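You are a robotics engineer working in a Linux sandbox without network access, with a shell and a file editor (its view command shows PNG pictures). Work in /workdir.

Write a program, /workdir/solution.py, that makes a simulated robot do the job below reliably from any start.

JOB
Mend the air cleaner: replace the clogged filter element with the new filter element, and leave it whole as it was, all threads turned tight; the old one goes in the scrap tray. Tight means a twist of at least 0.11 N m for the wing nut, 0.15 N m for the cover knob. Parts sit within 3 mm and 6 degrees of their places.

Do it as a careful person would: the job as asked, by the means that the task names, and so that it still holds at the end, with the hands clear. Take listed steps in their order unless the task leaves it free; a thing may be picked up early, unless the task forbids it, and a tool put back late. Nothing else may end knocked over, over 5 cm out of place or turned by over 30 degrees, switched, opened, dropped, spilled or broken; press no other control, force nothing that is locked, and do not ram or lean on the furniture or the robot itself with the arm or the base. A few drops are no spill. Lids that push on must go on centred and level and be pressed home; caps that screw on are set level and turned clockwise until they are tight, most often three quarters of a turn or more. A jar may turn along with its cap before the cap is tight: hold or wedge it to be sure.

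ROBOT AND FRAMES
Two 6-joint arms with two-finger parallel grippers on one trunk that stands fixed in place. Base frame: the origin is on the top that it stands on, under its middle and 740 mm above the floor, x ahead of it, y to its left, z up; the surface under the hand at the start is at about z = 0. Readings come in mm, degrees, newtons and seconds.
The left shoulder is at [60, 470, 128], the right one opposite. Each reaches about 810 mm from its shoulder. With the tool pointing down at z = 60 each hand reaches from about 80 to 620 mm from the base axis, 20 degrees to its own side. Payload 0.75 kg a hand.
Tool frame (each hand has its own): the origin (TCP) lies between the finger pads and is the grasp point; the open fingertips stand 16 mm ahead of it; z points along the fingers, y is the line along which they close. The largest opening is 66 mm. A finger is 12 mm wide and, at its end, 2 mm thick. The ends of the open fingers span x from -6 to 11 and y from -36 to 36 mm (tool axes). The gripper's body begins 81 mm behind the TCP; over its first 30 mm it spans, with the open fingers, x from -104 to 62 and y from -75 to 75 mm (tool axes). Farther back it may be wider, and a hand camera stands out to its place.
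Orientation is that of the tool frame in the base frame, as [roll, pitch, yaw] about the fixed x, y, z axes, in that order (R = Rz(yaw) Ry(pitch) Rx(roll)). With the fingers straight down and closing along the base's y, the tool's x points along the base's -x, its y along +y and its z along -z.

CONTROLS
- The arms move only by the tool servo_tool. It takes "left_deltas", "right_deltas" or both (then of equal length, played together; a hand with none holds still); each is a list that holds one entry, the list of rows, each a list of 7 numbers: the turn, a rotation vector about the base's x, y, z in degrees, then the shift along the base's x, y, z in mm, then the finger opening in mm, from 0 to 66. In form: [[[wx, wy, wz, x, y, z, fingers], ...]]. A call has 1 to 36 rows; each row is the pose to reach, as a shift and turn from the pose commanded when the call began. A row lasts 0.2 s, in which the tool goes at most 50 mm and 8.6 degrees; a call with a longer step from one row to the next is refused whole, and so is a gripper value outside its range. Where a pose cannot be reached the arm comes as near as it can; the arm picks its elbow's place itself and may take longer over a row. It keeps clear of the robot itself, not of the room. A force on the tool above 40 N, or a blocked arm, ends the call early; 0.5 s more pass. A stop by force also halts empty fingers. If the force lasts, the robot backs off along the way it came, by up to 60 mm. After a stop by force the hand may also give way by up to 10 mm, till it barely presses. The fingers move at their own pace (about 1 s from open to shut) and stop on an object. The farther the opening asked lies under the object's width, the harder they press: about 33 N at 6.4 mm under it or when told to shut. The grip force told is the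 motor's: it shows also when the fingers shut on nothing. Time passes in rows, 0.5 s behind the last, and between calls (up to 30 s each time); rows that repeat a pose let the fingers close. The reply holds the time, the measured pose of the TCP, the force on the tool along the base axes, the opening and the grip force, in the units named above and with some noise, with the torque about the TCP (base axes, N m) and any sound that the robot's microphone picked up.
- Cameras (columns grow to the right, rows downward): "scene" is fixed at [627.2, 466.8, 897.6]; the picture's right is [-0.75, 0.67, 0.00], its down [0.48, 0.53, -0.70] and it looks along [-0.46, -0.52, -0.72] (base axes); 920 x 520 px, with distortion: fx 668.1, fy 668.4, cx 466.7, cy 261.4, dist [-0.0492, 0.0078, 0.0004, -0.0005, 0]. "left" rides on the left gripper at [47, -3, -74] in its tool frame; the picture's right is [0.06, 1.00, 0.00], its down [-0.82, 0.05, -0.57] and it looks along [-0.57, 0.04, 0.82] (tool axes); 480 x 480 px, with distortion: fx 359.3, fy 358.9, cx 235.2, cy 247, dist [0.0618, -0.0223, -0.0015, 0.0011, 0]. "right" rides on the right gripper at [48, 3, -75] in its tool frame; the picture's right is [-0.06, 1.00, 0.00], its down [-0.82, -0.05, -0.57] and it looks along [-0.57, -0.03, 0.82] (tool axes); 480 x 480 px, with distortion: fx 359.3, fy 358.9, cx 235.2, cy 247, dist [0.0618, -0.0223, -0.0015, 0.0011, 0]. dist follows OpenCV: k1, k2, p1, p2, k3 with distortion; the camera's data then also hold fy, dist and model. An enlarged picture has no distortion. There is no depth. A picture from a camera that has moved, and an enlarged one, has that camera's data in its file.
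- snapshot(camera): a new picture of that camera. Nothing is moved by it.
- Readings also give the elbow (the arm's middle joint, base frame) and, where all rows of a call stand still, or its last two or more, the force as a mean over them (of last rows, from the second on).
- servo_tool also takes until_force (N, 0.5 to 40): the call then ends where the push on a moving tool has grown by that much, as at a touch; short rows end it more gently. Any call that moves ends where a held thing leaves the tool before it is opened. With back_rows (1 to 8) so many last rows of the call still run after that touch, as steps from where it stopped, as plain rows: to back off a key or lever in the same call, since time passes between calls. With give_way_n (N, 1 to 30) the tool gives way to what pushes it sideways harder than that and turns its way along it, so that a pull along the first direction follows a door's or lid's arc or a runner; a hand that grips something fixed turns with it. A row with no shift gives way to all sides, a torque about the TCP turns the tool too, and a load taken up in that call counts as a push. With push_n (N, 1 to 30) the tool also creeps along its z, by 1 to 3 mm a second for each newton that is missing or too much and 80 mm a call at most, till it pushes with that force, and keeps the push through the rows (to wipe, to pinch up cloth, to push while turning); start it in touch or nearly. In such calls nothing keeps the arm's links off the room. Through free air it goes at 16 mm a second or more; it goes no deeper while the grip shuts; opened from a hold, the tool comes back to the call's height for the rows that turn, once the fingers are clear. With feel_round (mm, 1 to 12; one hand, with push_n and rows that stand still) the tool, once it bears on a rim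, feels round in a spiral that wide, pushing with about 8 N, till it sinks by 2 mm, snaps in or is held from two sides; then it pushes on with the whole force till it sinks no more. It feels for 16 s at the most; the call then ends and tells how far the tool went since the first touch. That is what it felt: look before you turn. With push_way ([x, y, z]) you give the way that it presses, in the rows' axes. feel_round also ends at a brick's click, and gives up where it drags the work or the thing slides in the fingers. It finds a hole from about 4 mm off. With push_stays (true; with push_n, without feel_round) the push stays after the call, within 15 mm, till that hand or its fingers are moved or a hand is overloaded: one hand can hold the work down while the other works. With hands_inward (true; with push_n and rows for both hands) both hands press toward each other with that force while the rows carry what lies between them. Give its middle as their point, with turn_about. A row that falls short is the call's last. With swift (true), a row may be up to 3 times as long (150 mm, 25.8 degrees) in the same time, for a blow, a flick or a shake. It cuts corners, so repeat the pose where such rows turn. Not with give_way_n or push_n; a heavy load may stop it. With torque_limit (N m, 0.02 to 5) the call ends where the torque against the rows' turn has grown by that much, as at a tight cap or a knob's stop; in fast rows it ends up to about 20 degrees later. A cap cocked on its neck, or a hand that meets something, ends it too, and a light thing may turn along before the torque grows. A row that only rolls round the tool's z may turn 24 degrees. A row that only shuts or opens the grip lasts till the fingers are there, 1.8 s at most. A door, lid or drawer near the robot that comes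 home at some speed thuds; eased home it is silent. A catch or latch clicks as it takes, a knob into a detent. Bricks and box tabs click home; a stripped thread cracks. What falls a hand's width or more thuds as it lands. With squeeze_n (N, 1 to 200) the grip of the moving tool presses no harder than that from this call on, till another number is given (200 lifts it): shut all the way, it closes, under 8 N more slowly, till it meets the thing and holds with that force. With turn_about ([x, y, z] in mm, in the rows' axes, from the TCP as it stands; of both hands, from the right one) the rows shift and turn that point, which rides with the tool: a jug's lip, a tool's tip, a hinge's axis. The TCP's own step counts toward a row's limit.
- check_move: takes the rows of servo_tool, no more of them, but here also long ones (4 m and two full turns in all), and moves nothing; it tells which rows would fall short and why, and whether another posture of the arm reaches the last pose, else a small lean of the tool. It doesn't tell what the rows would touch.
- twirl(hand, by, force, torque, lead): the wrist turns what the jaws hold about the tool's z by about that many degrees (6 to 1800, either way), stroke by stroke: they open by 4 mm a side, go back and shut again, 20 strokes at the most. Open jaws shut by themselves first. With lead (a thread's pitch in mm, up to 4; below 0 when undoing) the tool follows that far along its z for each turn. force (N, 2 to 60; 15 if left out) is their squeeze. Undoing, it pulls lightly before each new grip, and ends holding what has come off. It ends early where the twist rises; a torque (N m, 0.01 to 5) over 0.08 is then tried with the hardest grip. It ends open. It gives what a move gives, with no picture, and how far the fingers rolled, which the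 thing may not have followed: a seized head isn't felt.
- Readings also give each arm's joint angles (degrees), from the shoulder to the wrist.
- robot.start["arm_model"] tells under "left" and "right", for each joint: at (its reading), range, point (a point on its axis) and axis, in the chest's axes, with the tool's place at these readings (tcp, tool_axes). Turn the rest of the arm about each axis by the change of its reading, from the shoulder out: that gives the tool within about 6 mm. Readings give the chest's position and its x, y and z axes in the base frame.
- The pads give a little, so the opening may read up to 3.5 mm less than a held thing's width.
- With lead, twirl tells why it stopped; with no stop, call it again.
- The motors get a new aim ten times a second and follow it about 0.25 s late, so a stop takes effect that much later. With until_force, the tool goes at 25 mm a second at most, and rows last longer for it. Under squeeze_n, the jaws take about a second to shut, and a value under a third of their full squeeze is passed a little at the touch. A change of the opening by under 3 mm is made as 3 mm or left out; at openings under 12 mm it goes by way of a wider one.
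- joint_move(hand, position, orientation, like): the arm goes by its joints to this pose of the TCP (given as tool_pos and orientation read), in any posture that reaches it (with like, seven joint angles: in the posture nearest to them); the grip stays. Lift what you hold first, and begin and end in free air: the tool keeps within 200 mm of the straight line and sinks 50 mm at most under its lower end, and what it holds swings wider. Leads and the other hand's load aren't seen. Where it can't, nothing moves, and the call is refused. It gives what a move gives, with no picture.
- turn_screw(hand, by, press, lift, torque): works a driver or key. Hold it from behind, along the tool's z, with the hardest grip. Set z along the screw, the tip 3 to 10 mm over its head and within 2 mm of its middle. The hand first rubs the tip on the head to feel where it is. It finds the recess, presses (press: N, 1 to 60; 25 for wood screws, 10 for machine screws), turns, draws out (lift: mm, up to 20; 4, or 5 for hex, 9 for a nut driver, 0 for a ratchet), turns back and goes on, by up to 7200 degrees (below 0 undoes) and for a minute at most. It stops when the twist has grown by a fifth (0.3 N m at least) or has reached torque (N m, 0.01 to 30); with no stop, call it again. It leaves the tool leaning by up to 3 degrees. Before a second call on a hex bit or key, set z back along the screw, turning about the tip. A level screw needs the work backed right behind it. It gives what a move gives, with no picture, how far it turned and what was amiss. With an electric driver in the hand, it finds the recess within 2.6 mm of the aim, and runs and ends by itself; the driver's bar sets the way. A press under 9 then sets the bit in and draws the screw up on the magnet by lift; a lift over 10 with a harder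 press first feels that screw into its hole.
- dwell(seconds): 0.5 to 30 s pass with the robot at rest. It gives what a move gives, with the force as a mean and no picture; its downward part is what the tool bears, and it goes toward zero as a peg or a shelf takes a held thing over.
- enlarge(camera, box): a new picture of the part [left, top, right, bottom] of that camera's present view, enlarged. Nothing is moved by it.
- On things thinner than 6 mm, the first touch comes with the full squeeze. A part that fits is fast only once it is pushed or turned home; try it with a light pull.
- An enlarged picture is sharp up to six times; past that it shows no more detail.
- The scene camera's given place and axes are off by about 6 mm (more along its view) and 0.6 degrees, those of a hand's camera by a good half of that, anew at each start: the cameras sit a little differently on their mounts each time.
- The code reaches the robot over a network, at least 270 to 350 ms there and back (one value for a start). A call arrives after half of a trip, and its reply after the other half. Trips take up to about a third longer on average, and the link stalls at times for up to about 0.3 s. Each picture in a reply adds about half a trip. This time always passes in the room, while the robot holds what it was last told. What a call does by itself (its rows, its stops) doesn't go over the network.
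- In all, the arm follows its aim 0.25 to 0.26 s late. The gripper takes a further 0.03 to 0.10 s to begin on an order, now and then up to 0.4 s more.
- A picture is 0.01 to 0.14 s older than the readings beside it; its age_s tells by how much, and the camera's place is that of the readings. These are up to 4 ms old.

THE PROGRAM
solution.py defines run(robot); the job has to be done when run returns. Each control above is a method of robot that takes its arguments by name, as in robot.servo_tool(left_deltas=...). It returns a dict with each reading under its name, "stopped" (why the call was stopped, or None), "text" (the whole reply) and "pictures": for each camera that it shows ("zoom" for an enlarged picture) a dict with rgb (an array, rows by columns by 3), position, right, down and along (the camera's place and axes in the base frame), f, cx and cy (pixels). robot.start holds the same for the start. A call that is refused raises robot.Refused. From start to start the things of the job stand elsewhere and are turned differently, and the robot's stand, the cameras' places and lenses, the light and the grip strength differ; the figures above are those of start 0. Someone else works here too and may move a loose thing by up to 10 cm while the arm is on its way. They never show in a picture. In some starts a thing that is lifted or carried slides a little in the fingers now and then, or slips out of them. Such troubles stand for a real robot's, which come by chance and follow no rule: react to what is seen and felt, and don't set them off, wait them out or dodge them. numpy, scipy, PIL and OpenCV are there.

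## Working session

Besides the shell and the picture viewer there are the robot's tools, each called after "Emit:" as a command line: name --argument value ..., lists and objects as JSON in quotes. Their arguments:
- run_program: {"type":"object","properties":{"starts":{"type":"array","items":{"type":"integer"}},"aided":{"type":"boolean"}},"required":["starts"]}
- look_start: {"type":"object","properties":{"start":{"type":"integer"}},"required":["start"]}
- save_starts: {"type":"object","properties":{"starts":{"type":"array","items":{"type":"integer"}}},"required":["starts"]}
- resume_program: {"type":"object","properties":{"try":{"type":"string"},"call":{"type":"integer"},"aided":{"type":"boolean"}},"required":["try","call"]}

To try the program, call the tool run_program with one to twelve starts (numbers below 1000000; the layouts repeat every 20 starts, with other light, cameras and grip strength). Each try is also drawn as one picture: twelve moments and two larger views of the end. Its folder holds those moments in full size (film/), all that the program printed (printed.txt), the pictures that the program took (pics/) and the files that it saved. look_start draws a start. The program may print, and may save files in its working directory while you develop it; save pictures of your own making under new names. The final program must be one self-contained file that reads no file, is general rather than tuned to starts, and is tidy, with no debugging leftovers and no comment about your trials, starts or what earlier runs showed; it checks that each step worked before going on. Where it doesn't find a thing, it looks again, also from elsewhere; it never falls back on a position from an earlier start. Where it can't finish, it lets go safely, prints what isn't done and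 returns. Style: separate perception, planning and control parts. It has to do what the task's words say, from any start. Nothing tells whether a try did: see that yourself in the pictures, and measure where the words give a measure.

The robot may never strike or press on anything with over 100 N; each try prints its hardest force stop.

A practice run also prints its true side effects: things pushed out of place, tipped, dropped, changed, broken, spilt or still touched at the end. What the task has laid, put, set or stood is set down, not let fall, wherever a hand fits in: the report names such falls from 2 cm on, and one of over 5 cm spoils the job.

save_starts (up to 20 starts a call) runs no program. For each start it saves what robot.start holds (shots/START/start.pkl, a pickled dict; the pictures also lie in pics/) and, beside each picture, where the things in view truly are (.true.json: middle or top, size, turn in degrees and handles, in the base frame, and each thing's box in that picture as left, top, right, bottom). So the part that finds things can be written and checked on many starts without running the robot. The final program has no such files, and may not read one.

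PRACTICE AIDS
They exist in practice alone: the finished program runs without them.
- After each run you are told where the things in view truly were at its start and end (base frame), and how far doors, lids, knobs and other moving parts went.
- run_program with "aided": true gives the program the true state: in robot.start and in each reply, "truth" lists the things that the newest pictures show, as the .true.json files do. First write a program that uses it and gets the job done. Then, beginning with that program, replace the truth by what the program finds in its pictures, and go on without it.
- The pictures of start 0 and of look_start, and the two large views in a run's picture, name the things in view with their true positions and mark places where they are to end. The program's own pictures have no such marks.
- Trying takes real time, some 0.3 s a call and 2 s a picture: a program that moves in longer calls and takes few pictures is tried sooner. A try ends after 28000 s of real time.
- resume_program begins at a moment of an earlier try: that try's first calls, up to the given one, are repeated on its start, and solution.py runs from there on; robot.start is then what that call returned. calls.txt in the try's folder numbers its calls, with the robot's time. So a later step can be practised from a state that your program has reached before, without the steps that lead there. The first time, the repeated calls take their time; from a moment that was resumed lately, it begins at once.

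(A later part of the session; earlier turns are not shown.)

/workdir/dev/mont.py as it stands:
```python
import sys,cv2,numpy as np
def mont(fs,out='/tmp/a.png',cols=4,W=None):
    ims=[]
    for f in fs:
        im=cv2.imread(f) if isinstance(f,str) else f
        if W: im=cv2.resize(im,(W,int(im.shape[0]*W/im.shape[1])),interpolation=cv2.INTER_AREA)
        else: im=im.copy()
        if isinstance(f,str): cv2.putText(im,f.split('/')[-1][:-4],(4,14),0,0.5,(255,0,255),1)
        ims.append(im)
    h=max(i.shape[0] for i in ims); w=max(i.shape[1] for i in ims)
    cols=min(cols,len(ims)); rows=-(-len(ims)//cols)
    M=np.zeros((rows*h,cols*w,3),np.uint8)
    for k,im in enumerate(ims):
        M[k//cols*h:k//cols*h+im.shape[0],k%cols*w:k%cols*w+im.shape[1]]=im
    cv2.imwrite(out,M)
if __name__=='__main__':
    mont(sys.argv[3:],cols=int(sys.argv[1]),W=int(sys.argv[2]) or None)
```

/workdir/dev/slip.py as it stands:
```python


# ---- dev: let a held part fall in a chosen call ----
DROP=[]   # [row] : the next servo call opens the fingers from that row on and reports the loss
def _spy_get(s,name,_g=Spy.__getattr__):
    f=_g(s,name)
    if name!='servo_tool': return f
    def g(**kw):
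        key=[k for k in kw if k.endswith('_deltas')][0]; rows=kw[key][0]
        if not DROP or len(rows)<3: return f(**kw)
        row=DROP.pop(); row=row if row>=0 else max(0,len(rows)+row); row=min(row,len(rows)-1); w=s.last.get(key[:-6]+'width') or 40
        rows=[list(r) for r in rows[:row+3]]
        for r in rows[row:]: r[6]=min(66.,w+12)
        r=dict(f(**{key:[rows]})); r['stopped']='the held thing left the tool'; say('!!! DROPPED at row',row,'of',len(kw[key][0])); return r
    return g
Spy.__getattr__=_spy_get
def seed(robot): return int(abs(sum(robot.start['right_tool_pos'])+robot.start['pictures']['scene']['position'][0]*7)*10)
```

```bash
cd /workdir; sed -n 1,300p src/g_job.py
```

```text
# ======================================================================
# The job
# ======================================================================

LOOSELY = (10, 10, 10, 3, 3, 6)
CLEAR_HEIGHT = 140.0
NOT_HOME = 3.0  # a part that sits higher than this over its seat has not gone on


class Workplace:
    """Takes the two arms about the bench and keeps track of what lies where."""

    def __init__(self, robot):
        self.robot = robot
        self.arms = [Arm(robot, side) for side in ("left", "right")]
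        self.bench = Bench()
        self.busy = None  # the arm that is out over the bench
        self.setbacks = 0  # in the present step; after each, a round part is taken from another side
        self.arm = self.cleaner = self.axis = self.heading = None

    # ---- Moving about ----

    def other(self, arm):
        return self.arms[arm is self.arms[0]]

    @staticmethod
    def station(arm, ahead, inward, swing):
        side = np.sign(arm.shoulder[1])
        return downward(arm.shoulder + [ahead, -side * inward, 170], -side * swing)

    def withdraw(self, arm):
        """Take a hand to its own side of the bench."""
        self.fly(arm, self.station(arm, 160, 90, 45))
        self.busy = None

    def fly(self, arm, hand, opening=None):
        """Go to a pose by way of a height at which the hand and its load clear everything."""
        if self.busy is self.other(arm):
            self.withdraw(self.busy)
        self.busy, start = arm, arm.hand
        height = CLEAR_HEIGHT + (arm.part.hold if arm.part else 25)
        route = []
        if norm((hand - start)[:2, 3]) > 15 or abs(arm.twist(hand) - arm.twist(start)) > 15:
            route = [arm.within_reach(nudged(end, [0, 0, height - end[2, 3]]))
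                     for end in (start, hand) if end[2, 3] < height - 2]
        arm.travel(*route, hand, opening=None if arm.part else opening)
        arm.anchor()

    def approach(self, arm, hand, height, opening=None):
        self.fly(arm, nudged(hand, [0, 0, height + 21]), opening)
        arm.hover(hand, height)

    # ---- Looking about ----

    def view_from(self, arm, hand):
        self.fly(arm, arm.within_reach(hand), 66)
        view = arm.look()
        if arm.part:
            view.hide(placed(arm.part.shape, arm.load), 20)
        return view

    def view_of(self, arm, where, swing=0):
        """A view from above of a place on the bench."""
        heading = arm.bearing(where[:3, 3]) + swing
        return self.view_from(arm, downward(np.r_[where[:2, 3], 220] - 65 * along(heading), heading))

    def lookouts(self, arm):
        """Views of an arm's half of the bench."""
        for station in ((110, 80, 120), (130, 80, 85), (280, 90, 90), (250, 300, 90), (90, 270, 90)):
            yield self.view_from(arm, self.station(arm, *station))

    def first_views(self):
        yield View(self.robot.snapshot(camera="scene")["pictures"]["scene"])
        for arm in self.arms:
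            yield from self.lookouts(arm)

    def search_views(self, arm, near):
        for swing in (0, 70, -70):
            yield self.view_of(arm, near, swing)
        for each in (arm, self.other(arm)):
            yield from self.lookouts(each)

    def survey(self):
        """Find the things, choose the arm that works on the cleaner and learn the errors of both arms."""
        for arm in self.arms:
            self.withdraw(arm)
        cleaner = spare = None
        for view in self.first_views():
            cleaner = find(view, CLEANER, spread=LOOSELY) if cleaner is None else cleaner
            spare = find(view, NEW_ELEMENT, spread=LOOSELY) if spare is None else spare
            if cleaner is not None and spare is not None:
                break
        else:
            raise Trouble("the air cleaner or the new filter element is nowhere to be seen")
        self.axis = cleaner[:3, 3] * [1, 1, 0]
        self.cleaner = upright(self.axis, yaw_of(cleaner))
        self.arm = max(self.arms, key=lambda arm: min(arm.reach_left(self.axis), arm.reach_left(spare[:3, 3])))
        self.heading = self.arm.facing(self.axis, yaw_of(cleaner))
        self.bench.put(CLEANER, self.cleaner)
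        self.bench.put(NEW_ELEMENT, spare)
        for arm in (self.other(self.arm), self.arm):
            self.calibrate(arm)
            for view in self.lookouts(arm):
                self.bench.add_view(view)
                for thing in (NEW_ELEMENT, TRAY):
                    self.bench.put(thing, find(view, thing, self.bench.places.get(thing)))
        self.bench.places[POST] = pose(self.arm.errors[6:9])
        if TRAY not in self.bench.places and self.take_stock(self.other(self.arm), self.cleaner, [TRAY]):
            raise Trouble("the scrap tray is nowhere to be seen")

    def calibrate(self, arm):
        """Look at the cleaner from several sides and fit the arm's errors to how it shows."""
        ahead, side = arm.facing(self.axis, self.heading), np.sign(arm.shoulder[1])
        posts = [(0, 110, 215), (25, 180, 185), (-25, 170, 185)]
        if arm is self.arm:
            posts += [(-45, 45, 190), (0, 20, 172), (70, 25, 185), (120, 40, 185), (155, 20, 172)]
        sightings = []
        for swing, back, z in posts:
            heading = ahead + side * swing
            view = self.view_from(arm, downward(self.axis - back * along(heading) + [0, 0, z], heading))
            radius = 15 if len(sightings) > 1 else 70
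            seen = locate(view, CLEANER.shape, self.cleaner, radius, 0 if sightings else 30, LOOSELY)
            if convincing(seen):
                sightings.append((arm.angles, self.cleaner @ inverse(seen.pose) @ arm.hand))
                arm.fit_errors(sightings)
                view.camera = arm.hand @ arm.mount
                self.bench.add_view(view)
        if len(sightings) < 0.6 * len(posts):
            raise Trouble(f"the {arm.side} hand's camera does not make out the air cleaner")

    def loose_things(self):
        return [thing for thing in (TRAY, *PARTS) if thing in self.bench.places]

    def take_stock(self, arm, near, things):
        """Look around a place, then over the whole bench, till these things are found. Returns those that are not."""
        for view in self.search_views(arm, near):
            found = {thing: find(view, thing, self.bench.places.get(thing, near)) for thing in things}
            for thing, where in found.items():
                self.bench.put(thing, where)
            self.bench.add_view(view)
            things = [thing for thing in things if found[thing] is None]
            if not things:
                break
        return things

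    def checked(self, arm, plan):
        """Plan a place on the bench and look at it; plan anew if something has been moved there."""
        for _ in range(3):
            where = plan()
            view = self.view_of(arm, where)
            if not self.bench.surprises(view, where[:3, 3]).any():
                return where
            for thing in self.loose_things():
                last = self.bench.places[thing]
                seen = find(view, thing, last)
                if seen is not None and 5 < norm((seen - last)[:2, 3]) < 130:
                    self.bench.put(thing, seen)
            self.bench.block(self.bench.surprises(view, where[:3, 3]))
        return plan()

    def see_on_bench(self, view, thing):
        """The pose of a thing, which is sought where it was last seen and else anywhere in the view."""
        last = self.bench.places[thing]
        seen = locate(view, thing.shape, last, 12, thing.period)
        where = seen.pose if convincing(seen) else find(view, thing, last)
        if where is None:
            raise Trouble(f"the {thing.name} is not where it was")
        self.bench.put(thing, where)
        return where

    def see_held(self, arm):
        """Measure how the held part lies in the fingers. Tells whether that is anything like it should."""
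        part, view = arm.part, arm.look()
        if norm(arm.load[:2, 3] - self.axis[:2]) < 10:
            view.hide(self.stud_over(part, arm.load[2, 3]))
        for rocking in (3, 0.3):  # a slight lean shows too poorly to be believed
            seen = locate(view, part.shape, arm.load, 6, 0 if part.bulky else min(part.period, 72),
                          (3, 1, 2, 0.3, rocking, 1 if part.bulky else 6))
            if norm(gap(arm.load, seen.pose)[3:5]) > (1.8 if part is NEW_ELEMENT else 4):
                break
        if convincing(seen):
            arm.held = inverse(arm.hand) @ seen.pose
        return convincing(seen)

    def stud_over(self, part, z):
        """What sticks out of a part that sits at that height."""
        return placed(stud(z + (8 if part is NUT else part.height)), self.cleaner)

    # ---- Picking up and putting down ----

    def grip_at(self, arm, part, where, heading=None):
        if heading is None:
            heading = arm.facing(self.axis, self.heading) + (part.period < 180) * (0, 45, -45)[self.setbacks % 3]
        return plan_grip(self.bench.obstacles(part, RESERVED), arm, part, where, heading)

    def pick(self, arm, part):
        """Take a part from the bench. What lies out of an arm's reach is brought nearer by the other arm."""
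        where = self.checked(arm, lambda: self.bench.places[part])
        if not can_take(arm, part, where[:3, 3]):
            if not can_take(self.other(arm), part, where[:3, 3]):
                raise Trouble(f"the {part.name} is out of reach")
            self.pick(self.other(arm), part)
            self.park(self.other(arm))
        for _ in range(4):
            aim = self.grip_at(arm, part, self.bench.places[part])
            self.approach(arm, aim, 40, bench_opening(part))
            hand = self.grip_at(arm, part, self.see_on_bench(arm.look(), part), heading_of(aim))
            if norm(gap(aim, hand)[:3]) < 8 and abs(gap(aim, hand)[5]) < 10:
                break
        else:
            raise Trouble(f"the hand does not get over the {part.name}")
        if arm.glide(nudged(hand, [0, 0, 6]), longest=9) > 0:
            raise Trouble(f"the fingers ran into something at the {part.name}")
        arm.settle(nudged(hand, [0, 0, -2 if part is WASHER else 0]), 6 if part is OLD_ELEMENT else 3)
        where = self.see_on_bench(arm.look(), part)
        ahead, aside, below = (where - arm.hand)[:3, 3] @ downward(self.axis, heading_of(arm.hand))[:3, :3]
        if abs(ahead) > (10 if part is OLD_ELEMENT else 4) or abs(aside) > 4 or below > part.hold + 4:
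            raise Trouble(f"the fingers are not around the {part.name}")
        arm.grasp(part, where)
        del self.bench.places[part]
        arm.rise(40)

    def set_down(self, arm, where):
        """Stand the held part at a place and let go of it."""
        part = arm.part
        heading = heading_of(self.grip_at(arm, part, where))
        self.approach(arm, arm.pose_for(where, heading), 20)
        lies_well = self.see_held(arm)
        hand = arm.pose_for(where, heading)
        if lies_well and arm.glide(nudged(hand, [0, 0, 7])) > 7:
            raise Trouble(f"something is in the way of the {part.name}")
        arm.glide(nudged(hand, [0, 0, -8]), longest=3, force=3.5)
        self.bench.put(part, upright([*arm.load[:2, 3], where[2, 3]], yaw_of(arm.load)))
        arm.release(bench_opening(part))
        arm.rise(40)
        self.see_on_bench(arm.look(), part)

    def taker_of(self, part):
        """The arm that takes a part from the bench to where it is to end."""
        if part is OLD_ELEMENT:
            return max(self.arms, key=lambda arm: arm.reach_left(self.bench.places[TRAY][:3, 3]))
        return self.arm

    def room_for(self, arm, part):
        """A place near the cleaner where an arm can put a part down for the arm that is to take it."""
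        obstacles = self.bench.obstacles(RESERVED if part is OLD_ELEMENT else None)
        if self.taker_of(part) is arm:
            return plan_place(obstacles, [arm], part, self.heading, self.axis - 60 * along(self.heading))
        return plan_place(obstacles, self.arms, part, self.heading, self.axis * [1, 0, 0])

    def park(self, arm):
        plan = partial(self.room_for, arm, arm.part)
        self.set_down(arm, plan() if arm.part.bulky else self.checked(arm, plan))


class Job(Workplace):
    """The work on the cleaner's stud, and the order of the steps."""

    def __init__(self, robot):
        super().__init__(robot)
        self.raised = dict.fromkeys(PARTS, 0.0)  # how far above its seat a part sits while it is on the stud
        self.homes = {}  # where each part showed on the stud, seen from the hand that was about to take it
        self.dodge = np.zeros(2)  # how far the new element is aimed away from where it has caught on the sleeve
        self.to_do = ([("take off", self.remove, part) for part in (KNOB, COVER, NUT, WASHER, SEAL, OLD_ELEMENT)]
                      + [("fit", self.install, part) for part in (NEW_ELEMENT, SEAL, WASHER, NUT, COVER, KNOB)]
                      + [("scrap", self.scrap, OLD_ELEMENT)])

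    # ---- Seeing parts on the stud ----

    def height_of(self, part):
        return part.seat + max(0.0, self.raised[part])

    def sight_on_stud(self, view, part, z):
        """The pose of a part that is taken to sit on the stud at that height, and how far off that it shows."""
        seen = locate(view, part.shape, nudged(self.cleaner, [0, 0, z]), 4, 0 if part.bulky else part.period,
                      (1.5, 1.5, 1.5, 0.5, 0.5, 4))
        return seen.pose, norm(seen.pose[:3, 3] - self.axis - [0, 0, z]) if convincing(seen) else np.inf

    def see_on_stud(self, part):
        view = self.arm.look()
        view.hide(self.stud_over(part, self.height_of(part)))
        where, miss = self.sight_on_stud(view, part, self.height_of(part))
        if miss > 5:
            raise Trouble(f"the {part.name} is not in its place")
        return where

    def seek_on_stud(self, part):
        """Tells whether a part is on the stud at any height, and notes that height."""
        expected = self.height_of(part)
        for swing in (0, 40):
            heading = self.heading + swing * np.sign(self.arm.shoulder[1])
            z = max(STUD_TIP + 12, expected + part.hold + 35)
            view = self.view_from(self.arm, downward(self.axis + [0, 0, z], heading))
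            view.hide(self.stud_over(part, expected))
            miss, z = self.sight_on_stud(view, part, expected)[1], expected
            if miss > 3:
                others = np.arange(part.seat, STUD_TIP - part.bore + 3, 6)
                miss, z = min([(miss - 1, z)] + [(self.sight_on_stud(view, part, z)[1], z) for z in others])
```

```bash
cd /workdir; sed -n 301,600p src/g_job.py; cat src/z_run.py; ls runs | tail -15
```

```text
            if miss < 4:
                self.raised[part] = z - part.seat
                return True
        return False

    def see_sleeve(self):
        for back, z in ((15, 125), (35, 145), (50, 170)):
            view = self.view_from(self.arm, downward(self.axis - back * along(self.heading) + [0, 0, z], self.heading))
            view.hide(placed(stud(OLD_ELEMENT.seat), self.cleaner))
            seen = locate(view, SLEEVE.shape, nudged(self.cleaner, [0, 0, OLD_ELEMENT.seat]), 16, 30,
                          (3, 3, 0.5, 0.3, 0.3, 5))
            if convincing(seen):
                return seen.pose
        raise Trouble("the foam sleeve is not in its place")

    def centre_sleeve(self):
        """Slide the loose sleeve to the middle if it is off. Returns the place for the element that goes into it."""
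        arm, z = self.arm, SLEEVE_TOP + 5
        middle = np.mean([self.homes.get(part, self.cleaner)[:2, 3] for part in (WASHER, SEAL, OLD_ELEMENT)], axis=0)
        for allowed in (1.2, 1.2, 1.4, 1.6, 2.0, 2.5):
            sleeve = self.see_sleeve()
            offset, skew = sleeve[:2, 3] - middle, wrapped(yaw_of(sleeve) - self.heading, 180)
            if norm(offset) < allowed and abs(skew) < 2.5:
                return upright([*(middle + 0.8 * offset + self.dodge), 0], yaw_of(sleeve))
            hand = downward([*sleeve[:2, 3], z], self.heading + skew)
            self.approach(arm, hand, 20, 66)
            if arm.glide(hand, longest=5) > 3:
                raise Trouble("the fingers ran into something at the foam sleeve")
            arm.trim(hand)
            arm.grip(53)
            arm.shift(downward([*middle, z], self.heading))
            arm.grip(66)
            arm.rise(40)
        raise Trouble("the foam sleeve does not stay in the middle")

    # ---- Off the stud and onto it ----

    def over_stud(self, part, heading):
        return downward(self.axis + [0, 0, self.height_of(part) + part.hold], heading)

    def grasp_on_stud(self, part):
        arm, hand = self.arm, self.over_stud(part, self.heading)
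        self.approach(arm, hand, 28, part.opening)
        hand[:2, 3] = (hand[:2, 3] + self.see_on_stud(part)[:2, 3]) / 2
        arm.glide(nudged(hand, [0, 0, 7]))
        if arm.glide(hand, longest=3.5) > 3:
            raise Trouble(f"the fingers ran into something at the {part.name}")
        arm.relax()
        where = self.see_on_stud(part)
        self.homes.setdefault(part, where)
        arm.grasp(part, upright([*where[:2, 3], self.height_of(part)], yaw_of(where)))

    def lift_off(self, arm):
        """Draw the held part up off the stud, if it is on it. Tells whether it is free."""
        if norm(arm.load[:2, 3] - self.axis[:2]) > 15 or arm.load[2, 3] > STUD_TIP + 6:
            return True
        top = nudged(arm.hand, [0, 0, STUD_TIP + 9 - arm.load[2, 3]])
        for count in range(7):
            aim = nudged(top, spiral(count))
            if count:
                arm.glide(nudged(aim, [0, 0, arm.hand[2, 3] - top[2, 3] - 4]), longest=2.5, force=3)
            if arm.glide(aim, longest=8, force=10) < 3:
                return True
        return False

    def slide_on(self, part, heading, home):
        """Lower the held part over the stud, feeling round in a spiral wherever it catches."""
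        arm, level, count = self.arm, STUD_TIP - part.bore, 0
        self.raised[part] = THREAD_LENGTH if part in TIGHT else 0.0
        rest = self.height_of(part)
        enough = rest + NOT_HOME * (2 if part is NUT else 1)
        arm.nose = part.hold if part is NEW_ELEMENT else 0.0

        def hand(z):
            return arm.pose_for(upright(np.r_[home[:2, 3], z] + spiral(count), yaw_of(home)), heading)

        for _ in range(24):
            error, reached = gap(arm.hand, hand(level)), np.inf
            if norm(error[:2]) < 4 and norm(error[3:]) < 2.2:
                arm.glide(hand(level + 4), longest=4.5)
                arm.trim(hand(level + 4))
                arm.glide(hand(rest - 5), longest=3.5, force=4)
                reached = arm.load[2, 3]
                if reached > enough:
                    level, count = reached, (count + 1) % 9 if reached > level - 4 else 0
                    arm.glide(hand(level + 7.5), longest=9, force=10)
            elif part is NEW_ELEMENT and level < SLEEVE_TOP + 5:
                self.dodge += np.clip(8 * arm.load[:2, 2], -0.7, 0.7)  # it swings toward the end that has caught
                raise Trouble(f"the {part.name} catches on the foam sleeve")
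            else:
                level = STUD_TIP - part.bore
                self.lift_off(arm)
                self.approach(arm, hand(level), 13)
            if not self.see_held(arm):
                raise Trouble(f"the {part.name} lies askew in the fingers")
            if max(reached, arm.load[2, 3] - NOT_HOME) <= enough:
                return
        raise Trouble(f"the {part.name} does not go on")

    # ---- Threads ----

    def sweep(self):
        """The least and greatest heading of a screwing stroke. They keep the wrist off its stops and the post."""
        bearing = self.arm.bearing(self.axis)
        middle = bearing - np.clip(bearing, -65, 65)
        return middle - 90, middle + 90

    def sweep_heading(self):
        return self.arm.bearing(self.axis) + self.arm.twist(self.arm.hand)

    def grasp_to_turn(self, part, way):
        """Take a fresh hold of the knob or the nut, to turn it anticlockwise (way 1) or clockwise (-1)."""
        arm, start = self.arm, self.sweep()[way < 0]
        hand = self.over_stud(part, start)
        if norm((hand - arm.hand)[:3, 3]) > 15 or arm.opening != part.opening:
            self.approach(arm, hand, 14, part.opening)
        else:
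            arm.travel(nudged(hand, [0, 0, 12]), pace=20)
        where = upright(self.axis + [0, 0, self.height_of(part)], start)
        if part is NUT:
            wings = yaw_of(self.see_on_stud(NUT))
            heading = start + way * np.clip((way * (wings - start) + 35) % 180 - 35, -10, 120)
            hand, where = self.over_stud(part, heading), upright(where[:3, 3], wings)
            if abs(heading - start) > 8:
                arm.travel(nudged(hand, [0, 0, 16]), pace=20)
            arm.grip(23)
        if arm.glide(hand, longest=4) > 3.5:
            raise Trouble(f"the fingers ran into something at the {part.name}")
        if arm.hand[2, 3] < hand[2, 3] - 2.5:
            arm.glide(hand, longest=4)
        arm.grasp(part, where)

    def follows_pull(self):
        return self.arm.glide(nudged(self.arm.hand, [0, 0, 5]), longest=2, force=5) == 0

    def unscrew(self, part):
        """Turn a part until it comes free, and keep hold of it."""
        arm = self.arm
        for _ in range(24):
            self.grasp_to_turn(part, 1)
            angle = self.sweep()[1] - self.sweep_heading()
            if not arm.roll(self.axis, angle, PITCH * angle / 360, pace=15):
                raise Trouble(f"the hand was stopped while it turned the {part.name}")
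            self.raised[part] = min(self.raised[part] + PITCH * angle / 360, THREAD_LENGTH)
            if self.raised[part] > 4.4 and self.follows_pull():
                return
            arm.release(part.opening)
            if part not in self.homes and self.raised[part] > 2.5:
                self.homes[part] = self.see_on_stud(part)
        raise Trouble(f"the {part.name} does not come off")

    def screw_tight(self, part):
        arm, (end, _) = self.arm, self.sweep()
        while self.raised[part] > -3 * PITCH:
            fresh = arm.part is not None
            if not fresh:
                self.grasp_to_turn(part, -1)
            start = self.sweep_heading()
            pace = 5 if self.raised[part] < 1.7 else 7.5 if fresh else 15
            ran = arm.roll(self.axis, end - start, PITCH * (end - start) / 360, 3 if fresh else 0, pace, torque_limit=0.12)
            tight = not ran and self.wind_up(part, end - 10)
            if fresh and part is KNOB and self.follows_pull():
                raise Trouble("the cover knob has not caught its thread")
            self.raised[part] -= PITCH * max(start - self.sweep_heading(), 30) / 360
            arm.release(part.opening)
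            if tight:
                return
        raise Trouble(f"the {part.name} does not get tight")

    def wind_up(self, part, end):
        """Turn on in small steps. Tells whether the twist has come to well over what counts as tight."""
        peak = 0.0
        for _ in range(50):
            if self.sweep_heading() < end:
                break
            torque = self.arm.wind(4)
            peak = max(peak, torque)
            if peak > TIGHT[part] + 0.19 or (peak > TIGHT[part] + 0.1 and torque < 0.6 * peak):
                return True
        return False

    # ---- The steps ----

    def remove(self, part):
        if part in self.bench.places:
            return
        if part.bulky:
            self.checked(self.arm, partial(self.room_for, self.arm, part))
        if part in TIGHT:
            self.unscrew(part)
        else:
            self.grasp_on_stud(part)
        if not self.lift_off(self.arm):
            raise Trouble(f"the {part.name} sticks on the stud")
        self.park(self.arm)

    def install(self, part):
        arm = self.arm
        if self.raised[part] > NOT_HOME:
            self.remove(part)
        if part in self.bench.places:
            home = self.centre_sleeve() if part is NEW_ELEMENT else self.homes.get(part, self.cleaner)
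            self.pick(arm, part)
            self.slide_on(part, self.sweep()[1] if part in TIGHT else self.heading, home)
        if part in TIGHT:
            self.screw_tight(part)
        elif arm.part:
            arm.release(part.opening)
        arm.rise(25)
        if not self.seek_on_stud(part) or self.raised[part] > NOT_HOME:
            raise Trouble(f"the {part.name} has not gone home")

    def in_tray(self, part):
        """Look for the tray. Tells whether a part has been set down inside it."""
        arm = self.taker_of(part)
        if self.take_stock(arm, self.bench.places[TRAY], [TRAY]):
            raise Trouble("the scrap tray is nowhere to be seen")
        return np.all(np.abs((inverse(self.bench.places[TRAY]) @ self.bench.places[part])[:2, 3]) < 40)

    def scrap(self, part):
        for _ in range(3):
            if self.in_tray(part):
                return
            arm = self.taker_of(part)
            self.pick(arm, part)
            self.set_down(arm, nudged(self.bench.places[TRAY], [0, 0, TRAY_FLOOR]))
        raise Trouble(f"the {part.name} does not get into the tray")

    # ---- Mishaps ----

    def free_hand(self, arm):
        """Put down whatever a hand holds, or leave it on the stud if it is fast there."""
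        if arm.part and self.lift_off(arm):
            self.park(arm)
        elif arm.opening == 0:
            arm.release(min(66.0, arm.width + 16))

    @staticmethod
    def let_go(arm):
        """Lower what a hand still holds till it rests on something, and open the fingers."""
        if arm.part:
            arm.glide(nudged(arm.hand, [0, 0, -arm.hand[2, 3]]), longest=5)
            arm.release(66)

    def recover(self, part):
        """Free the hands and find out where the part and all else is now."""
        arm = self.busy or self.arm
        near = self.bench.places.get(part, arm.hand)
        for each in (arm, self.other(arm)):
            self.free_hand(each)
        if part in self.bench.places or not self.seek_on_stud(part):
            if part in self.take_stock(arm, near, list({part, *self.loose_things()})):
                raise Trouble(f"the {part.name} is nowhere to be seen")

    def attempt(self, step, part, tries=8):
        for count in range(tries):
            self.setbacks = count
            try:
                if count:
                    self.recover(part)
                return step(part)
            except Trouble:
                if count == tries - 1:
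                    raise

    def mend(self):
        self.survey()
        self.bench.places[RESERVED] = self.room_for(self.arm, OLD_ELEMENT)
        while self.to_do:
            self.attempt(*self.to_do[0][1:])
            self.to_do.pop(0)

    def leave(self):
        """Let go safely and take both hands away."""
        for arm in sorted(self.arms, key=lambda arm: arm is not self.busy):
            for action in (self.free_hand, self.let_go, self.withdraw):
                try:
                    action(arm)
                except (Trouble, self.robot.Refused) as trouble:
                    print(f"While clearing the {arm.side} hand: {trouble}.")


def run(robot):
    job = Job(robot)
    try:
        job.mend()
    except (Trouble, robot.Refused) as trouble:
        print(f"Stopped because {trouble}.")
        print("Not done: " + "; ".join(f"{verb} the {part.name}" for verb, _, part in job.to_do) + ".")
    job.leave()
038_start115
038_start116
038_start117
039_start114
039_start116
039_start200
039_start201
039_start203
039_start206
039_start210
039_start211
039_start212
039_start216
039_start218
039_start219
```

```bash
cd /workdir; cat dev/build.sh; sh dev/build.sh dev/hook.py dev/slip.py dev/m_drop.py; python -c "import ast;ast.parse(open('solution.py').read())"
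```

```text
cd /workdir; cat src/[a-y]_*.py "$@" > solution.py
```

Emit:
run_program --starts '[1,5,6,7,0,3,17,2]' --aided true

```text
start 1: the program ran to its end; ended at 363 s after 233 calls; force stops 0; side effects: ac knob on the floor; picture: runs/040_start1/film.png
truly, at the start (base frame, mm): new filter element middle [119.0, -272.0, 23.0], turned 6.0 degrees; air cleaner cover middle [220.0, -120.0, 68.0], turned 90.0 degrees; cover knob middle [220.0, -120.0, 121.0], turned 90.0 degrees; scrap top [100.0, 150.0, 4.0], turned 90.0 degrees
truly, at the end (base frame, mm):

start 5: the program ran to its end; ended at 330 s after 215 calls; force stops 0; side effects: none; picture: runs/040_start5/film.png
truly, at the start (base frame, mm): new filter element middle [307.0, -102.0, 23.0], turned -172.0 degrees; air cleaner cover middle [170.0, -20.0, 68.0], turned 90.0 degrees; cover knob middle [170.0, -20.0, 121.0], turned 90.0 degrees; scrap top [50.0, 250.0, 4.0], turned 90.0 degrees; scrap tray middle [50.0, 250.0, 15.0], turned 90.0 degrees
truly, at the end (base frame, mm): new filter element middle [307.0, -102.0, 23.0], turned -172.0 degrees; air cleaner cover middle [170.0, -20.0, 68.0], turned 90.0 degrees; cover knob middle [164.0, -10.0, 121.0], turned -146.0 degrees; leaflet middle [-202.0, -129.0, 133.0], turned 86.0 degrees; scrap tray middle [50.0, 250.0, 15.0], turned 90.0 degrees

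start 6: the program ran to its end; ended at 682 s after 452 calls; force stops 0; side effects: none; picture: runs/040_start6/film.png
truly, at the start (base frame, mm): new filter element middle [338.0, 220.0, 23.0], turned 36.0 degrees; air cleaner cover middle [230.0, 70.0, 68.0], turned -90.0 degrees; cover knob middle [230.0, 70.0, 121.0], turned -90.0 degrees; scrap top [350.0, -200.0, 4.0], turned -90.0 degrees; scrap tray middle [350.0, -200.0, 15.0], turned -90.0 degrees; leaflet middle [522.0, 189.0, 133.0], turned -90.0 degrees
truly, at the end (base frame, mm): new filter element middle [338.0, 220.0, 23.0], turned 36.0 degrees; foam sleeve middle [230.0, 70.0, 43.0], turned -90.0 degrees; sealing washer middle [230.0, 70.0, 76.0], turned -90.0 degrees; wide washer middle [230.0, 70.0, 82.0], turned -90.0 degrees; air cleaner cover middle [39.0, 103.0, 38.0], turned -94.0 degrees; wing nut middle [234.0, 74.0, 100.0], turned 97.0 degrees; cover knob middle [232.0, 229.0, 11.0], turned 93.0 degrees; clogged filter element middle [230.0, 70.0, 49.0], turned -90.0 degrees; scrap top [350.0, -200.0, 4.0], turned -90.0 degrees; leaflet middle [522.0, 189.0, 133.0], turned -90.0 degrees; scrap tray middle [350.0, -200.0, 15.0], turned -90.0 degrees

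start 7: the program ran to its end; ended at 752 s after 508 calls; force stops 0; side effects: none; picture: runs/040_start7/film.png
truly, at the start (base frame, mm): new filter element middle [370.0, 182.0, 23.0], turned -126.0 degrees; air cleaner cover middle [230.0, 70.0, 68.0], turned -90.0 degrees; cover knob middle [230.0, 70.0, 121.0], turned -90.0 degrees; scrap top [350.0, -200.0, 4.0], turned -90.0 degrees; scrap tray middle [350.0, -200.0, 15.0], turned -90.0 degrees; leaflet middle [627.0, 146.0, 133.0], turned -88.0 degrees
truly, at the end (base frame, mm):

start 0: the program ran to its end; ended at 669 s after 460 calls; force stops 0; side effects: ac wing is still touched; picture: runs/040_start0/film.png
truly, at the start (base frame, mm): new filter element middle [122.0, -273.0, 23.0], turned 36.0 degrees; air cleaner cover middle [170.0, -70.0, 68.0], turned 90.0 degrees; cover knob middle [170.0, -70.0, 121.0], turned 90.0 degrees; scrap top [50.0, 200.0, 4.0], turned 90.0 degrees
truly, at the end (base frame, mm): new filter element middle [122.0, -273.0, 23.0], turned 36.0 degrees; foam sleeve middle [170.0, -70.0, 43.0], turned 90.0 degrees; wide washer middle [170.0, -70.0, 82.0], turned 90.0 degrees; air cleaner cover middle [259.0, -285.0, 42.0], turned 90.0 degrees; wing nut middle [170.0, -70.0, 100.0], turned 102.0 degrees; cover knob middle [290.0, -135.0, 11.0], turned -113.0 degrees; clogged filter element middle [170.0, -70.0, 49.0], turned 90.0 degrees; scrap top [50.0, 200.0, 4.0], turned 90.0 degrees; scrap tray middle [50.0, 200.0, 15.0], turned 90.0 degrees; leaflet middle [-200.0, -81.0, 133.0], turned 78.0 degrees

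start 3: the program ran to its end; ended at 732 s after 484 calls; force stops 0; side effects: ac wing is still touched; picture: runs/040_start3/film.png
truly, at the start (base frame, mm): new filter element middle [213.0, 212.0, 23.0], turned -123.0 degrees; air cleaner cover middle [180.0, 20.0, 68.0], turned -90.0 degrees; cover knob middle [180.0, 20.0, 121.0], turned -90.0 degrees; scrap top [300.0, -250.0, 4.0], turned -90.0 degrees; scrap tray middle [300.0, -250.0, 15.0], turned -90.0 degrees; leaflet middle [503.0, 149.0, 133.0], turned -108.0 degrees
truly, at the end (base frame, mm): new filter element middle [213.0, 212.0, 23.0], turned -123.0 degrees; foam sleeve middle [180.0, 20.0, 43.0], turned -90.0 degrees; sealing washer middle [180.0, 20.0, 76.0], turned -90.0 degrees; wide washer middle [180.0, 20.0, 82.0], turned -90.0 degrees; air cleaner cover middle [332.0, 307.0, 42.0], turned -91.0 degrees; wing nut middle [180.0, 20.0, 100.0], turned -30.0 degrees; cover knob middle [108.0, 177.0, 11.0], turned 108.0 degrees; clogged filter element middle [180.0, 20.0, 49.0], turned -90.0 degrees; scrap top [300.0, -250.0, 4.0], turned -90.0 degrees; scrap tray middle [300.0, -250.0, 15.0], turned -90.0 degrees; leaflet middle [503.0, 149.0, 133.0], turned -108.0 degrees

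start 17: the program ran to its end; ended at 1008 s after 696 calls; force stops 0; side effects: none; picture: runs/040_start17/film.png
truly, at the start (base frame, mm): new filter element middle [321.0, 250.0, 23.0], turned -83.0 degrees; air cleaner cover middle [130.0, 70.0, 68.0], turned -90.0 degrees; cover knob middle [130.0, 70.0, 121.0], turned -90.0 degrees; scrap top [250.0, -200.0, 4.0], turned -90.0 degrees; scrap tray middle [250.0, -200.0, 15.0], turned -90.0 degrees; leaflet middle [509.0, 27.0, 133.0], turned -94.0 degrees
truly, at the end (base frame, mm): new filter element middle [321.0, 250.0, 23.0], turned -83.0 degrees; foam sleeve middle [130.0, 69.0, 43.0], turned -92.0 degrees; sealing washer middle [215.0, 180.0, 8.0], turned -166.0 degrees; wide washer middle [211.0, 189.0, 2.0], turned -112.0 degrees; air cleaner cover middle [262.0, 119.0, 42.0], turned -91.0 degrees; wing nut middle [71.0, 228.0, 9.0], turned -111.0 degrees; cover knob middle [131.0, 229.0, 11.0], turned 112.0 degrees; clogged filter element middle [130.0, 70.0, 49.0], turned -90.0 degrees; scrap top [250.0, -200.0, 4.0], turned -90.0 degrees; scrap tray middle [250.0, -200.0, 15.0], turned -90.0 degrees; leaflet middle [509.0, 27.0, 133.0], turned -94.0 degrees

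start 2: the program ran to its end; ended at 895 s after 664 calls; force stops 0; side effects: ac old was dropped, not set down; picture: runs/040_start2/film.png
truly, at the start (base frame, mm): new filter element middle [55.0, -270.0, 23.0], turned -132.0 degrees; air cleaner cover middle [120.0, -120.0, 68.0], turned 90.0 degrees; cover knob middle [120.0, -120.0, 121.0], turned 90.0 degrees; scrap top [0.0, 150.0, 4.0], turned 90.0 degrees
truly, at the end (base frame, mm): new filter element middle [55.0, -270.0, 23.0], turned -132.0 degrees; foam sleeve middle [120.0, -120.0, 43.0], turned 90.0 degrees; sealing washer middle [215.0, -37.0, 4.0], turned -54.0 degrees; wide washer middle [299.0, -271.0, 2.0], turned 90.0 degrees; air cleaner cover middle [279.0, -151.0, 42.0], turned 90.0 degrees; wing nut middle [228.0, -272.0, 9.0], turned -109.0 degrees; cover knob middle [168.0, -281.0, 11.0], turned -112.0 degrees; clogged filter element middle [169.0, 82.0, 23.0], turned -132.0 degrees; scrap top [0.0, 150.0, 4.0], turned 90.0 degrees; scrap tray middle [0.0, 150.0, 15.0], turned 90.0 degrees; leaflet middle [-218.0, -31.0, 133.0], turned 80.0 degrees
```

```bash
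cd /workdir; for d in runs/040_*; do echo $d; grep -E "first|FELL|DROPPED|FAILED" $d/dev.txt; done; ls runs/040_start2; cat runs/040_start2/printed.txt | tail
```

```text
runs/040_start0
first 2
!!! DROPPED at row 1 of 11
FELL wing nut [-0. 0.] z [91.0, 109.0] tilt 0 call 448
FAILED the hand was stopped while it turned the wing nut
runs/040_start1
first 0
!!! DROPPED at row 1 of 11
FELL cover knob unseen
runs/040_start17
first 3
!!! DROPPED at row 1 of 12
FELL wide washer [-0. 0.] z [80.0, 84.0] tilt 0 call 519
!!! DROPPED at row 1 of 12
FELL wide washer [-1. 0.] z [80.0, 84.0] tilt 0 call 556
!!! DROPPED at row 3 of 12
FELL wide washer [-118. 81.] z [0.0, 4.0] tilt 0 call 594
!!! DROPPED at row 1 of 12
FELL sealing washer [ 0. -1.] z [72.0, 80.0] tilt 0 call 633
!!! DROPPED at row 3 of 12
FELL sealing washer [-110. 85.] z [4.0, 12.0] tilt 0 call 672
FAILED the clogged filter element left the fingers
runs/040_start2
first 4
!!! DROPPED at row 2 of 11
FELL sealing washer [-83. 95.] z [0.0, 8.0] tilt 0 call 619
!!! DROPPED at row 3 of 11
FELL clogged filter element [-202. 49.] z [0.0, 45.0] tilt 90 call 664
runs/040_start3
first 2
!!! DROPPED at row 1 of 30
FELL wing nut [ 0. -0.] z [91.0, 109.0] tilt 0 call 471
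FAILED the hand was stopped while it turned the wing nut
runs/040_start5
first 0
!!! DROPPED at row 1 of 11
FELL cover knob [-10. -6.] z [110.0, 132.0] tilt 0 call 215
runs/040_start6
first 1
!!! DROPPED at row 3 of 12
FELL cover [ -33. -191.] z [0.0, 77.0] tilt 90 call 254
!!! DROPPED at row 2 of 31
FELL wing nut [-4. 4.] z [90.0, 111.0] tilt 4 call 452
runs/040_start7
first 1
!!! DROPPED at row 3 of 12
FELL cover [-118. -153.] z [0.0, 77.0] tilt 90 call 251
!!! DROPPED at row 2 of 31
FELL wing nut [-78. -15.] z [7.0, 31.0] tilt 126 call 456
!!! DROPPED at row 3 of 13
FELL wide washer unseen
bench.pkl
calls.txt
dev.txt
film
film.png
log.pkl
pics
printed.txt
replies.pkl
solution.py
```

```bash
cd /workdir; ls -d runs/* | wc -l; grep -l "left the fingers" runs/0[0-3]*/dev.txt | while read f; do echo "== $f"; grep -n -B1 -A0 "left the fingers" $f | cut -c1-210 | head -6; tail -n 400 $f | grep -E "^(DONE|FAILED)"; done
```

```text
129
== runs/027_start0/dev.txt
638-619 t847 r grip<grasp<pick [359.7 -87.3 15.6] h90 tl0.2 lag [-0.8 -0.2 -0.4] F [-1 -1 0] Tz -0.03 w 33.4  
639:!!! TROUBLE play<play<_free_step<rise the wide washer left the fingers
FAILED no recovery
== runs/030_start0/dev.txt
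487-477 t695 r glide<lift_off<remove [169.3 -77.3 92.3] h90 tl0.2 lag [-1.2 -1. 0.1] F [ 1 2 -5] Tz 0.01 w 45.1  
488:!!! TROUBLE play<play<glide<lift_off the clogged filter element left the fingers
--
1238-1178 t1517 r glide<lift_off<remove [170.4 -78. 117.1] h90 tl3.3 lag [-0.8 -1.1 0.2] F [ -2 -5 -11] Tz -0.19 w 45.1  
1239:!!! TROUBLE play<play<glide<lift_off the new filter element left the fingers
--
FAILED the new filter element left the fingers
== runs/033_start8/dev.txt
607-574 t848 l grip<grasp<pick [315.4 252.4 50.6] h-163 tl0.3 lag [-0.2 -0. -0.3] F [ 2 -1 5] Tz -0.05 w 44.9  
608:!!! TROUBLE play<play<rise<pick the new filter element left the fingers
--
846-771 t1112 l glide<lift_off<remove [233.5 78.2 118.1] h-90 tl0.9 lag [-2.2 -1.7 0.6] F [ 1 -1 -15] Tz -0.07 w 44.9  
847:!!! TROUBLE play<play<glide<lift_off the new filter element left the fingers
FAILED the new filter element is not in its place
== runs/039_start114/dev.txt
1103-1164 t1742 l grip<grasp<pick [200.4 70. 51.8] h-90 tl0.9 lag [-0.3 -0.1 -0. ] F [ 2 -3 7] Tz -0.01 w 44.4  
1104:!!! TROUBLE play<play<rise<pick the clogged filter element left the fingers
DONE 1874.0
== runs/039_start206/dev.txt
548-588 t871 l glide<lift_off<remove [230.6 76.1 177.1] h-90 tl1.0 lag [-1.6 -1.4 0.5] F [ 1 -3 -6] Tz -0.06 w 44.5  
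549:!!! TROUBLE play<play<travel<fly the clogged filter element left the fingers
FAILED the clogged filter element is nowhere to be seen
== runs/039_start211/dev.txt
223-245 t367 r glide<lift_off<remove [219.3 -9.8 207. ] h89 tl0.8 lag [-2. -0.2 -0.4] F [-1 -1 -6] Tz 0.03 w 51.1  
224:!!! TROUBLE play<play<travel<fly the cover left the fingers
FAILED the cover is nowhere to be seen
```

```bash
cd /workdir; cat dev/dv.py; cat dev/lg.sh dev/tr.sh
```

```text
"""dev helpers on top of src"""
import sys,glob,json,pickle,os
sys.path.insert(0,'/workdir/dev')
for f in sorted(glob.glob('/workdir/src/[a-y]_*.py')): exec(compile(open(f).read(),f,'exec'),globals())
np.set_printoptions(precision=2, suppress=True, linewidth=200)
from mont import mont
def pic(f):
    d=json.load(open(f[:-4]+'.json')); d['rgb']=cv2.imread(f)[:,:,::-1].copy(); return d
def overlay(view,pieces,S=2,reach=3,box=None):
    im=cv2.resize(np.clip(view.rgb,0,255).astype(np.uint8)[:,:,::-1].copy(),None,fx=S,fy=S,interpolation=cv2.INTER_CUBIC)
    e=visible_edges(view,pieces)
    if len(e.piece):
        o=edge_offsets(view,pieces,e,reach)
        for p,n,d in zip(e.pixel,e.normal,o):
            q=lambda x: tuple(np.round(((x+.5)*S-.5)*8).astype(int))
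            if np.isfinite(d): cv2.line(im,q(p),q(p+n*d*4),(0,255,255),1,cv2.LINE_AA,3)
            cv2.circle(im,q(p),8,(255,0,255) if np.isfinite(d) else (255,255,0),-1,cv2.LINE_AA,3)
    if box is not None: im=im[box[1]*S:box[3]*S,box[0]*S:box[2]*S]
    return im
def crop(view,pieces,size=300,pad=12):
    q=view.pixels(corners_of(pieces)); c=(q.max(0)+q.min(0))/2; r=int(min(240,(q.max(0)-q.min(0)).max()/2+pad)); S=3 if r<100 else 2 if r<170 else 1
    return cv2.resize(cv2.getRectSubPix(overlay(view,pieces,S=S),(2*S*r,2*S*r),tuple(c*S)),(size,size),interpolation=cv2.INTER_AREA)
def view_of(e):
    v=View(e['pic'],e['gains']); v.camera=e['camera']; hand=e['hand'] if 'hand' in e else e['tool']@PADS
    v.hide(placed(fingers(e['width'])+finger_roots(e['width']),hand)); return v
def bundle(items,make,p0,sp,spv,rounds=(6,3,2,2),verbose=True):
    """items: list of (view,ctx,hidden); make(p,ctx,v)->pieces. Shared p, per-view v."""
    p0=np.array(p0,float); p=p0.copy(); sp=np.array(sp,float); spv=np.array(spv,float); V=[np.zeros(len(spv)) for _ in items]; n=len(p)
    for reach in rounds:
        H=np.diag(sp**-2.); g=-(p-p0)/sp**2; st=[]
        for k,(view,ctx) in enumerate(items):
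            f=fit_outlines(view,lambda v:make(p,ctx,v),spv,(8,6,4,reach) if reach==rounds[0] else (reach,),V[k]); V[k]=f.values; st.append(f)
            if f.count<20: continue
            P=make(p,ctx,V[k]); e=visible_edges(view,P); o=edge_offsets(view,P,e,reach); s=np.isfinite(o)
            first=np.cumsum([0]+[len(x.points) for x in P])[e.piece]
            def out(x):
                c=view.pixels(np.vstack([q.points for q in make(x[:n],ctx,x[n:])])); sh=e.share[:,None]
                return np.sum((c[first+e.start]*(1-sh)+c[first+e.end]*sh-e.pixel)*e.normal,1)[s]
            x=np.r_[p,V[k]]; J=np.array([out(x+.02*d)/.02 for d in np.eye(len(x))]).T; w=1/(1+(o[s]/(reach/3))**2)**2
            A=J.T*w@J; b=J.T*w@o[s]; A[n:,n:]+=np.diag(spv**-2.); b[n:]-=V[k]/spv**2
            Ai=np.linalg.inv(A[n:,n:]); H+=A[:n,:n]-A[:n,n:]@Ai@A[n:,:n]; g+=b[:n]-A[:n,n:]@Ai@b[n:]
        p=p+np.linalg.solve(H,g)
        if verbose: print('p',p,'err %.3f sup %.2f'%(np.median([f.error for f in st]),np.median([f.support for f in st])))
    if verbose: print('sd',np.sqrt(np.diag(np.linalg.inv(H))))
    return p,V,st
def toolpose(r,side): return pose(r[side+'_tool_pos'],Rotation.from_euler('xyz',r[side+'_orientation'],degrees=True).as_matrix())
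def load(run):
    d=glob.glob('/workdir/runs/%s*'%run)[0]; L=pickle.load(open(d+'/log.pkl','rb')); R=pickle.load(open(d+'/replies.pkl','rb'))
    for e in L:
        e['pic']=R[e['n']]['pictures'][e['side']]
        if isinstance(e['pic']['rgb'],bytes): e['pic']['rgb']=cv2.imdecode(np.frombuffer(e['pic']['rgb'],np.uint8),1)
        pass; e['T']={t['name']:t for t in e['truth'] or []}
    return L
def sheet(ims,cols,w=None,labels=None,out='/tmp/a.png'):
    if w: ims=[cv2.resize(i,(w,int(i.shape[0]*w/i.shape[1])),interpolation=cv2.INTER_AREA if w<i.shape[1] else cv2.INTER_CUBIC) for i in ims]
    h=max(i.shape[0] for i in ims); w=max(i.shape[1] for i in ims); S=np.zeros((h*((len(ims)+cols-1)//cols),w*cols,3),np.uint8)
    for k,i in enumerate(ims):
        y,x=k//cols*h,k%cols*w; S[y:y+i.shape[0],x:x+i.shape[1]]=i
        if labels: cv2.putText(S,str(labels[k]),(x+3,y+13),0,.42,(255,255,255),1,cv2.LINE_AA)
    if os.path.exists(out): os.remove(out)
    cv2.imwrite(out,S)
def bgr(e): return np.ascontiguousarray(e['pic']['rgb'][:,:,::-1])
def ortho(e,P,z,rx,ry,S=6,plane=None):
    """picture rectified on the level z of pose P, with 10 mm grid ticks"""
    v=View(e['pic'],e['gains']); xs=np.arange(-rx,rx,1/S); ys=np.arange(ry,-ry,-1/S); X,Y=np.meshgrid(xs,ys)
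    pts=np.c_[X.ravel(),Y.ravel(),np.full(X.size,z)] if plane is None else np.c_[X.ravel(),np.zeros(X.size),Y.ravel()+z]
    px=v.pixels(carried(inverse(e['camera'])@P,pts)).reshape(*X.shape,2).astype(np.float32)
    im=np.clip(cv2.remap(v.rgb,px,None,cv2.INTER_CUBIC),0,255).astype(np.uint8)[:,:,::-1].copy()
    for x in range(-int(rx)//5*5,int(rx)+1,5):
        for y in range(-int(ry)//5*5,int(ry)+1,5): cv2.circle(im,(int((x+rx)*S),int((ry-y)*S)),2 if x%10==0 and y%10==0 else 1,(255,0,255) if x and y else (0,255,255),-1)
    return im
# lg.sh RUN_START FROM TO : compact log
awk -v a=$2 -v b=$3 '/^[0-9]+ t/{n=$1} n>=a && n<=b' /workdir/runs/$1/dev.txt | sed -E 's/ t[0-9]+ [lr] / /; s/<(attempt|att)//g; s/lag \[[^]]*\] //; s/Tz [-0-9.]+ //; s/\[ /[/g; s/stopped in row [0-9]+ \([a-z ]+\): //' | cut -c1-${4:-150}
# tr.sh RUN : troubles per start
for d in /workdir/runs/$1_start*; do echo "== $(basename $d)"; awk '/^[0-9]+ t/{n=$1} /^!!! TR|^DONE|^FAILED|40 N|force/{print n, $0}' $d/dev.txt | sed -E 's/<(attempt|att|mend)//g; s/!!! TROUBLE //' | cut -c1-${2:-150} | head -n 14; done
```

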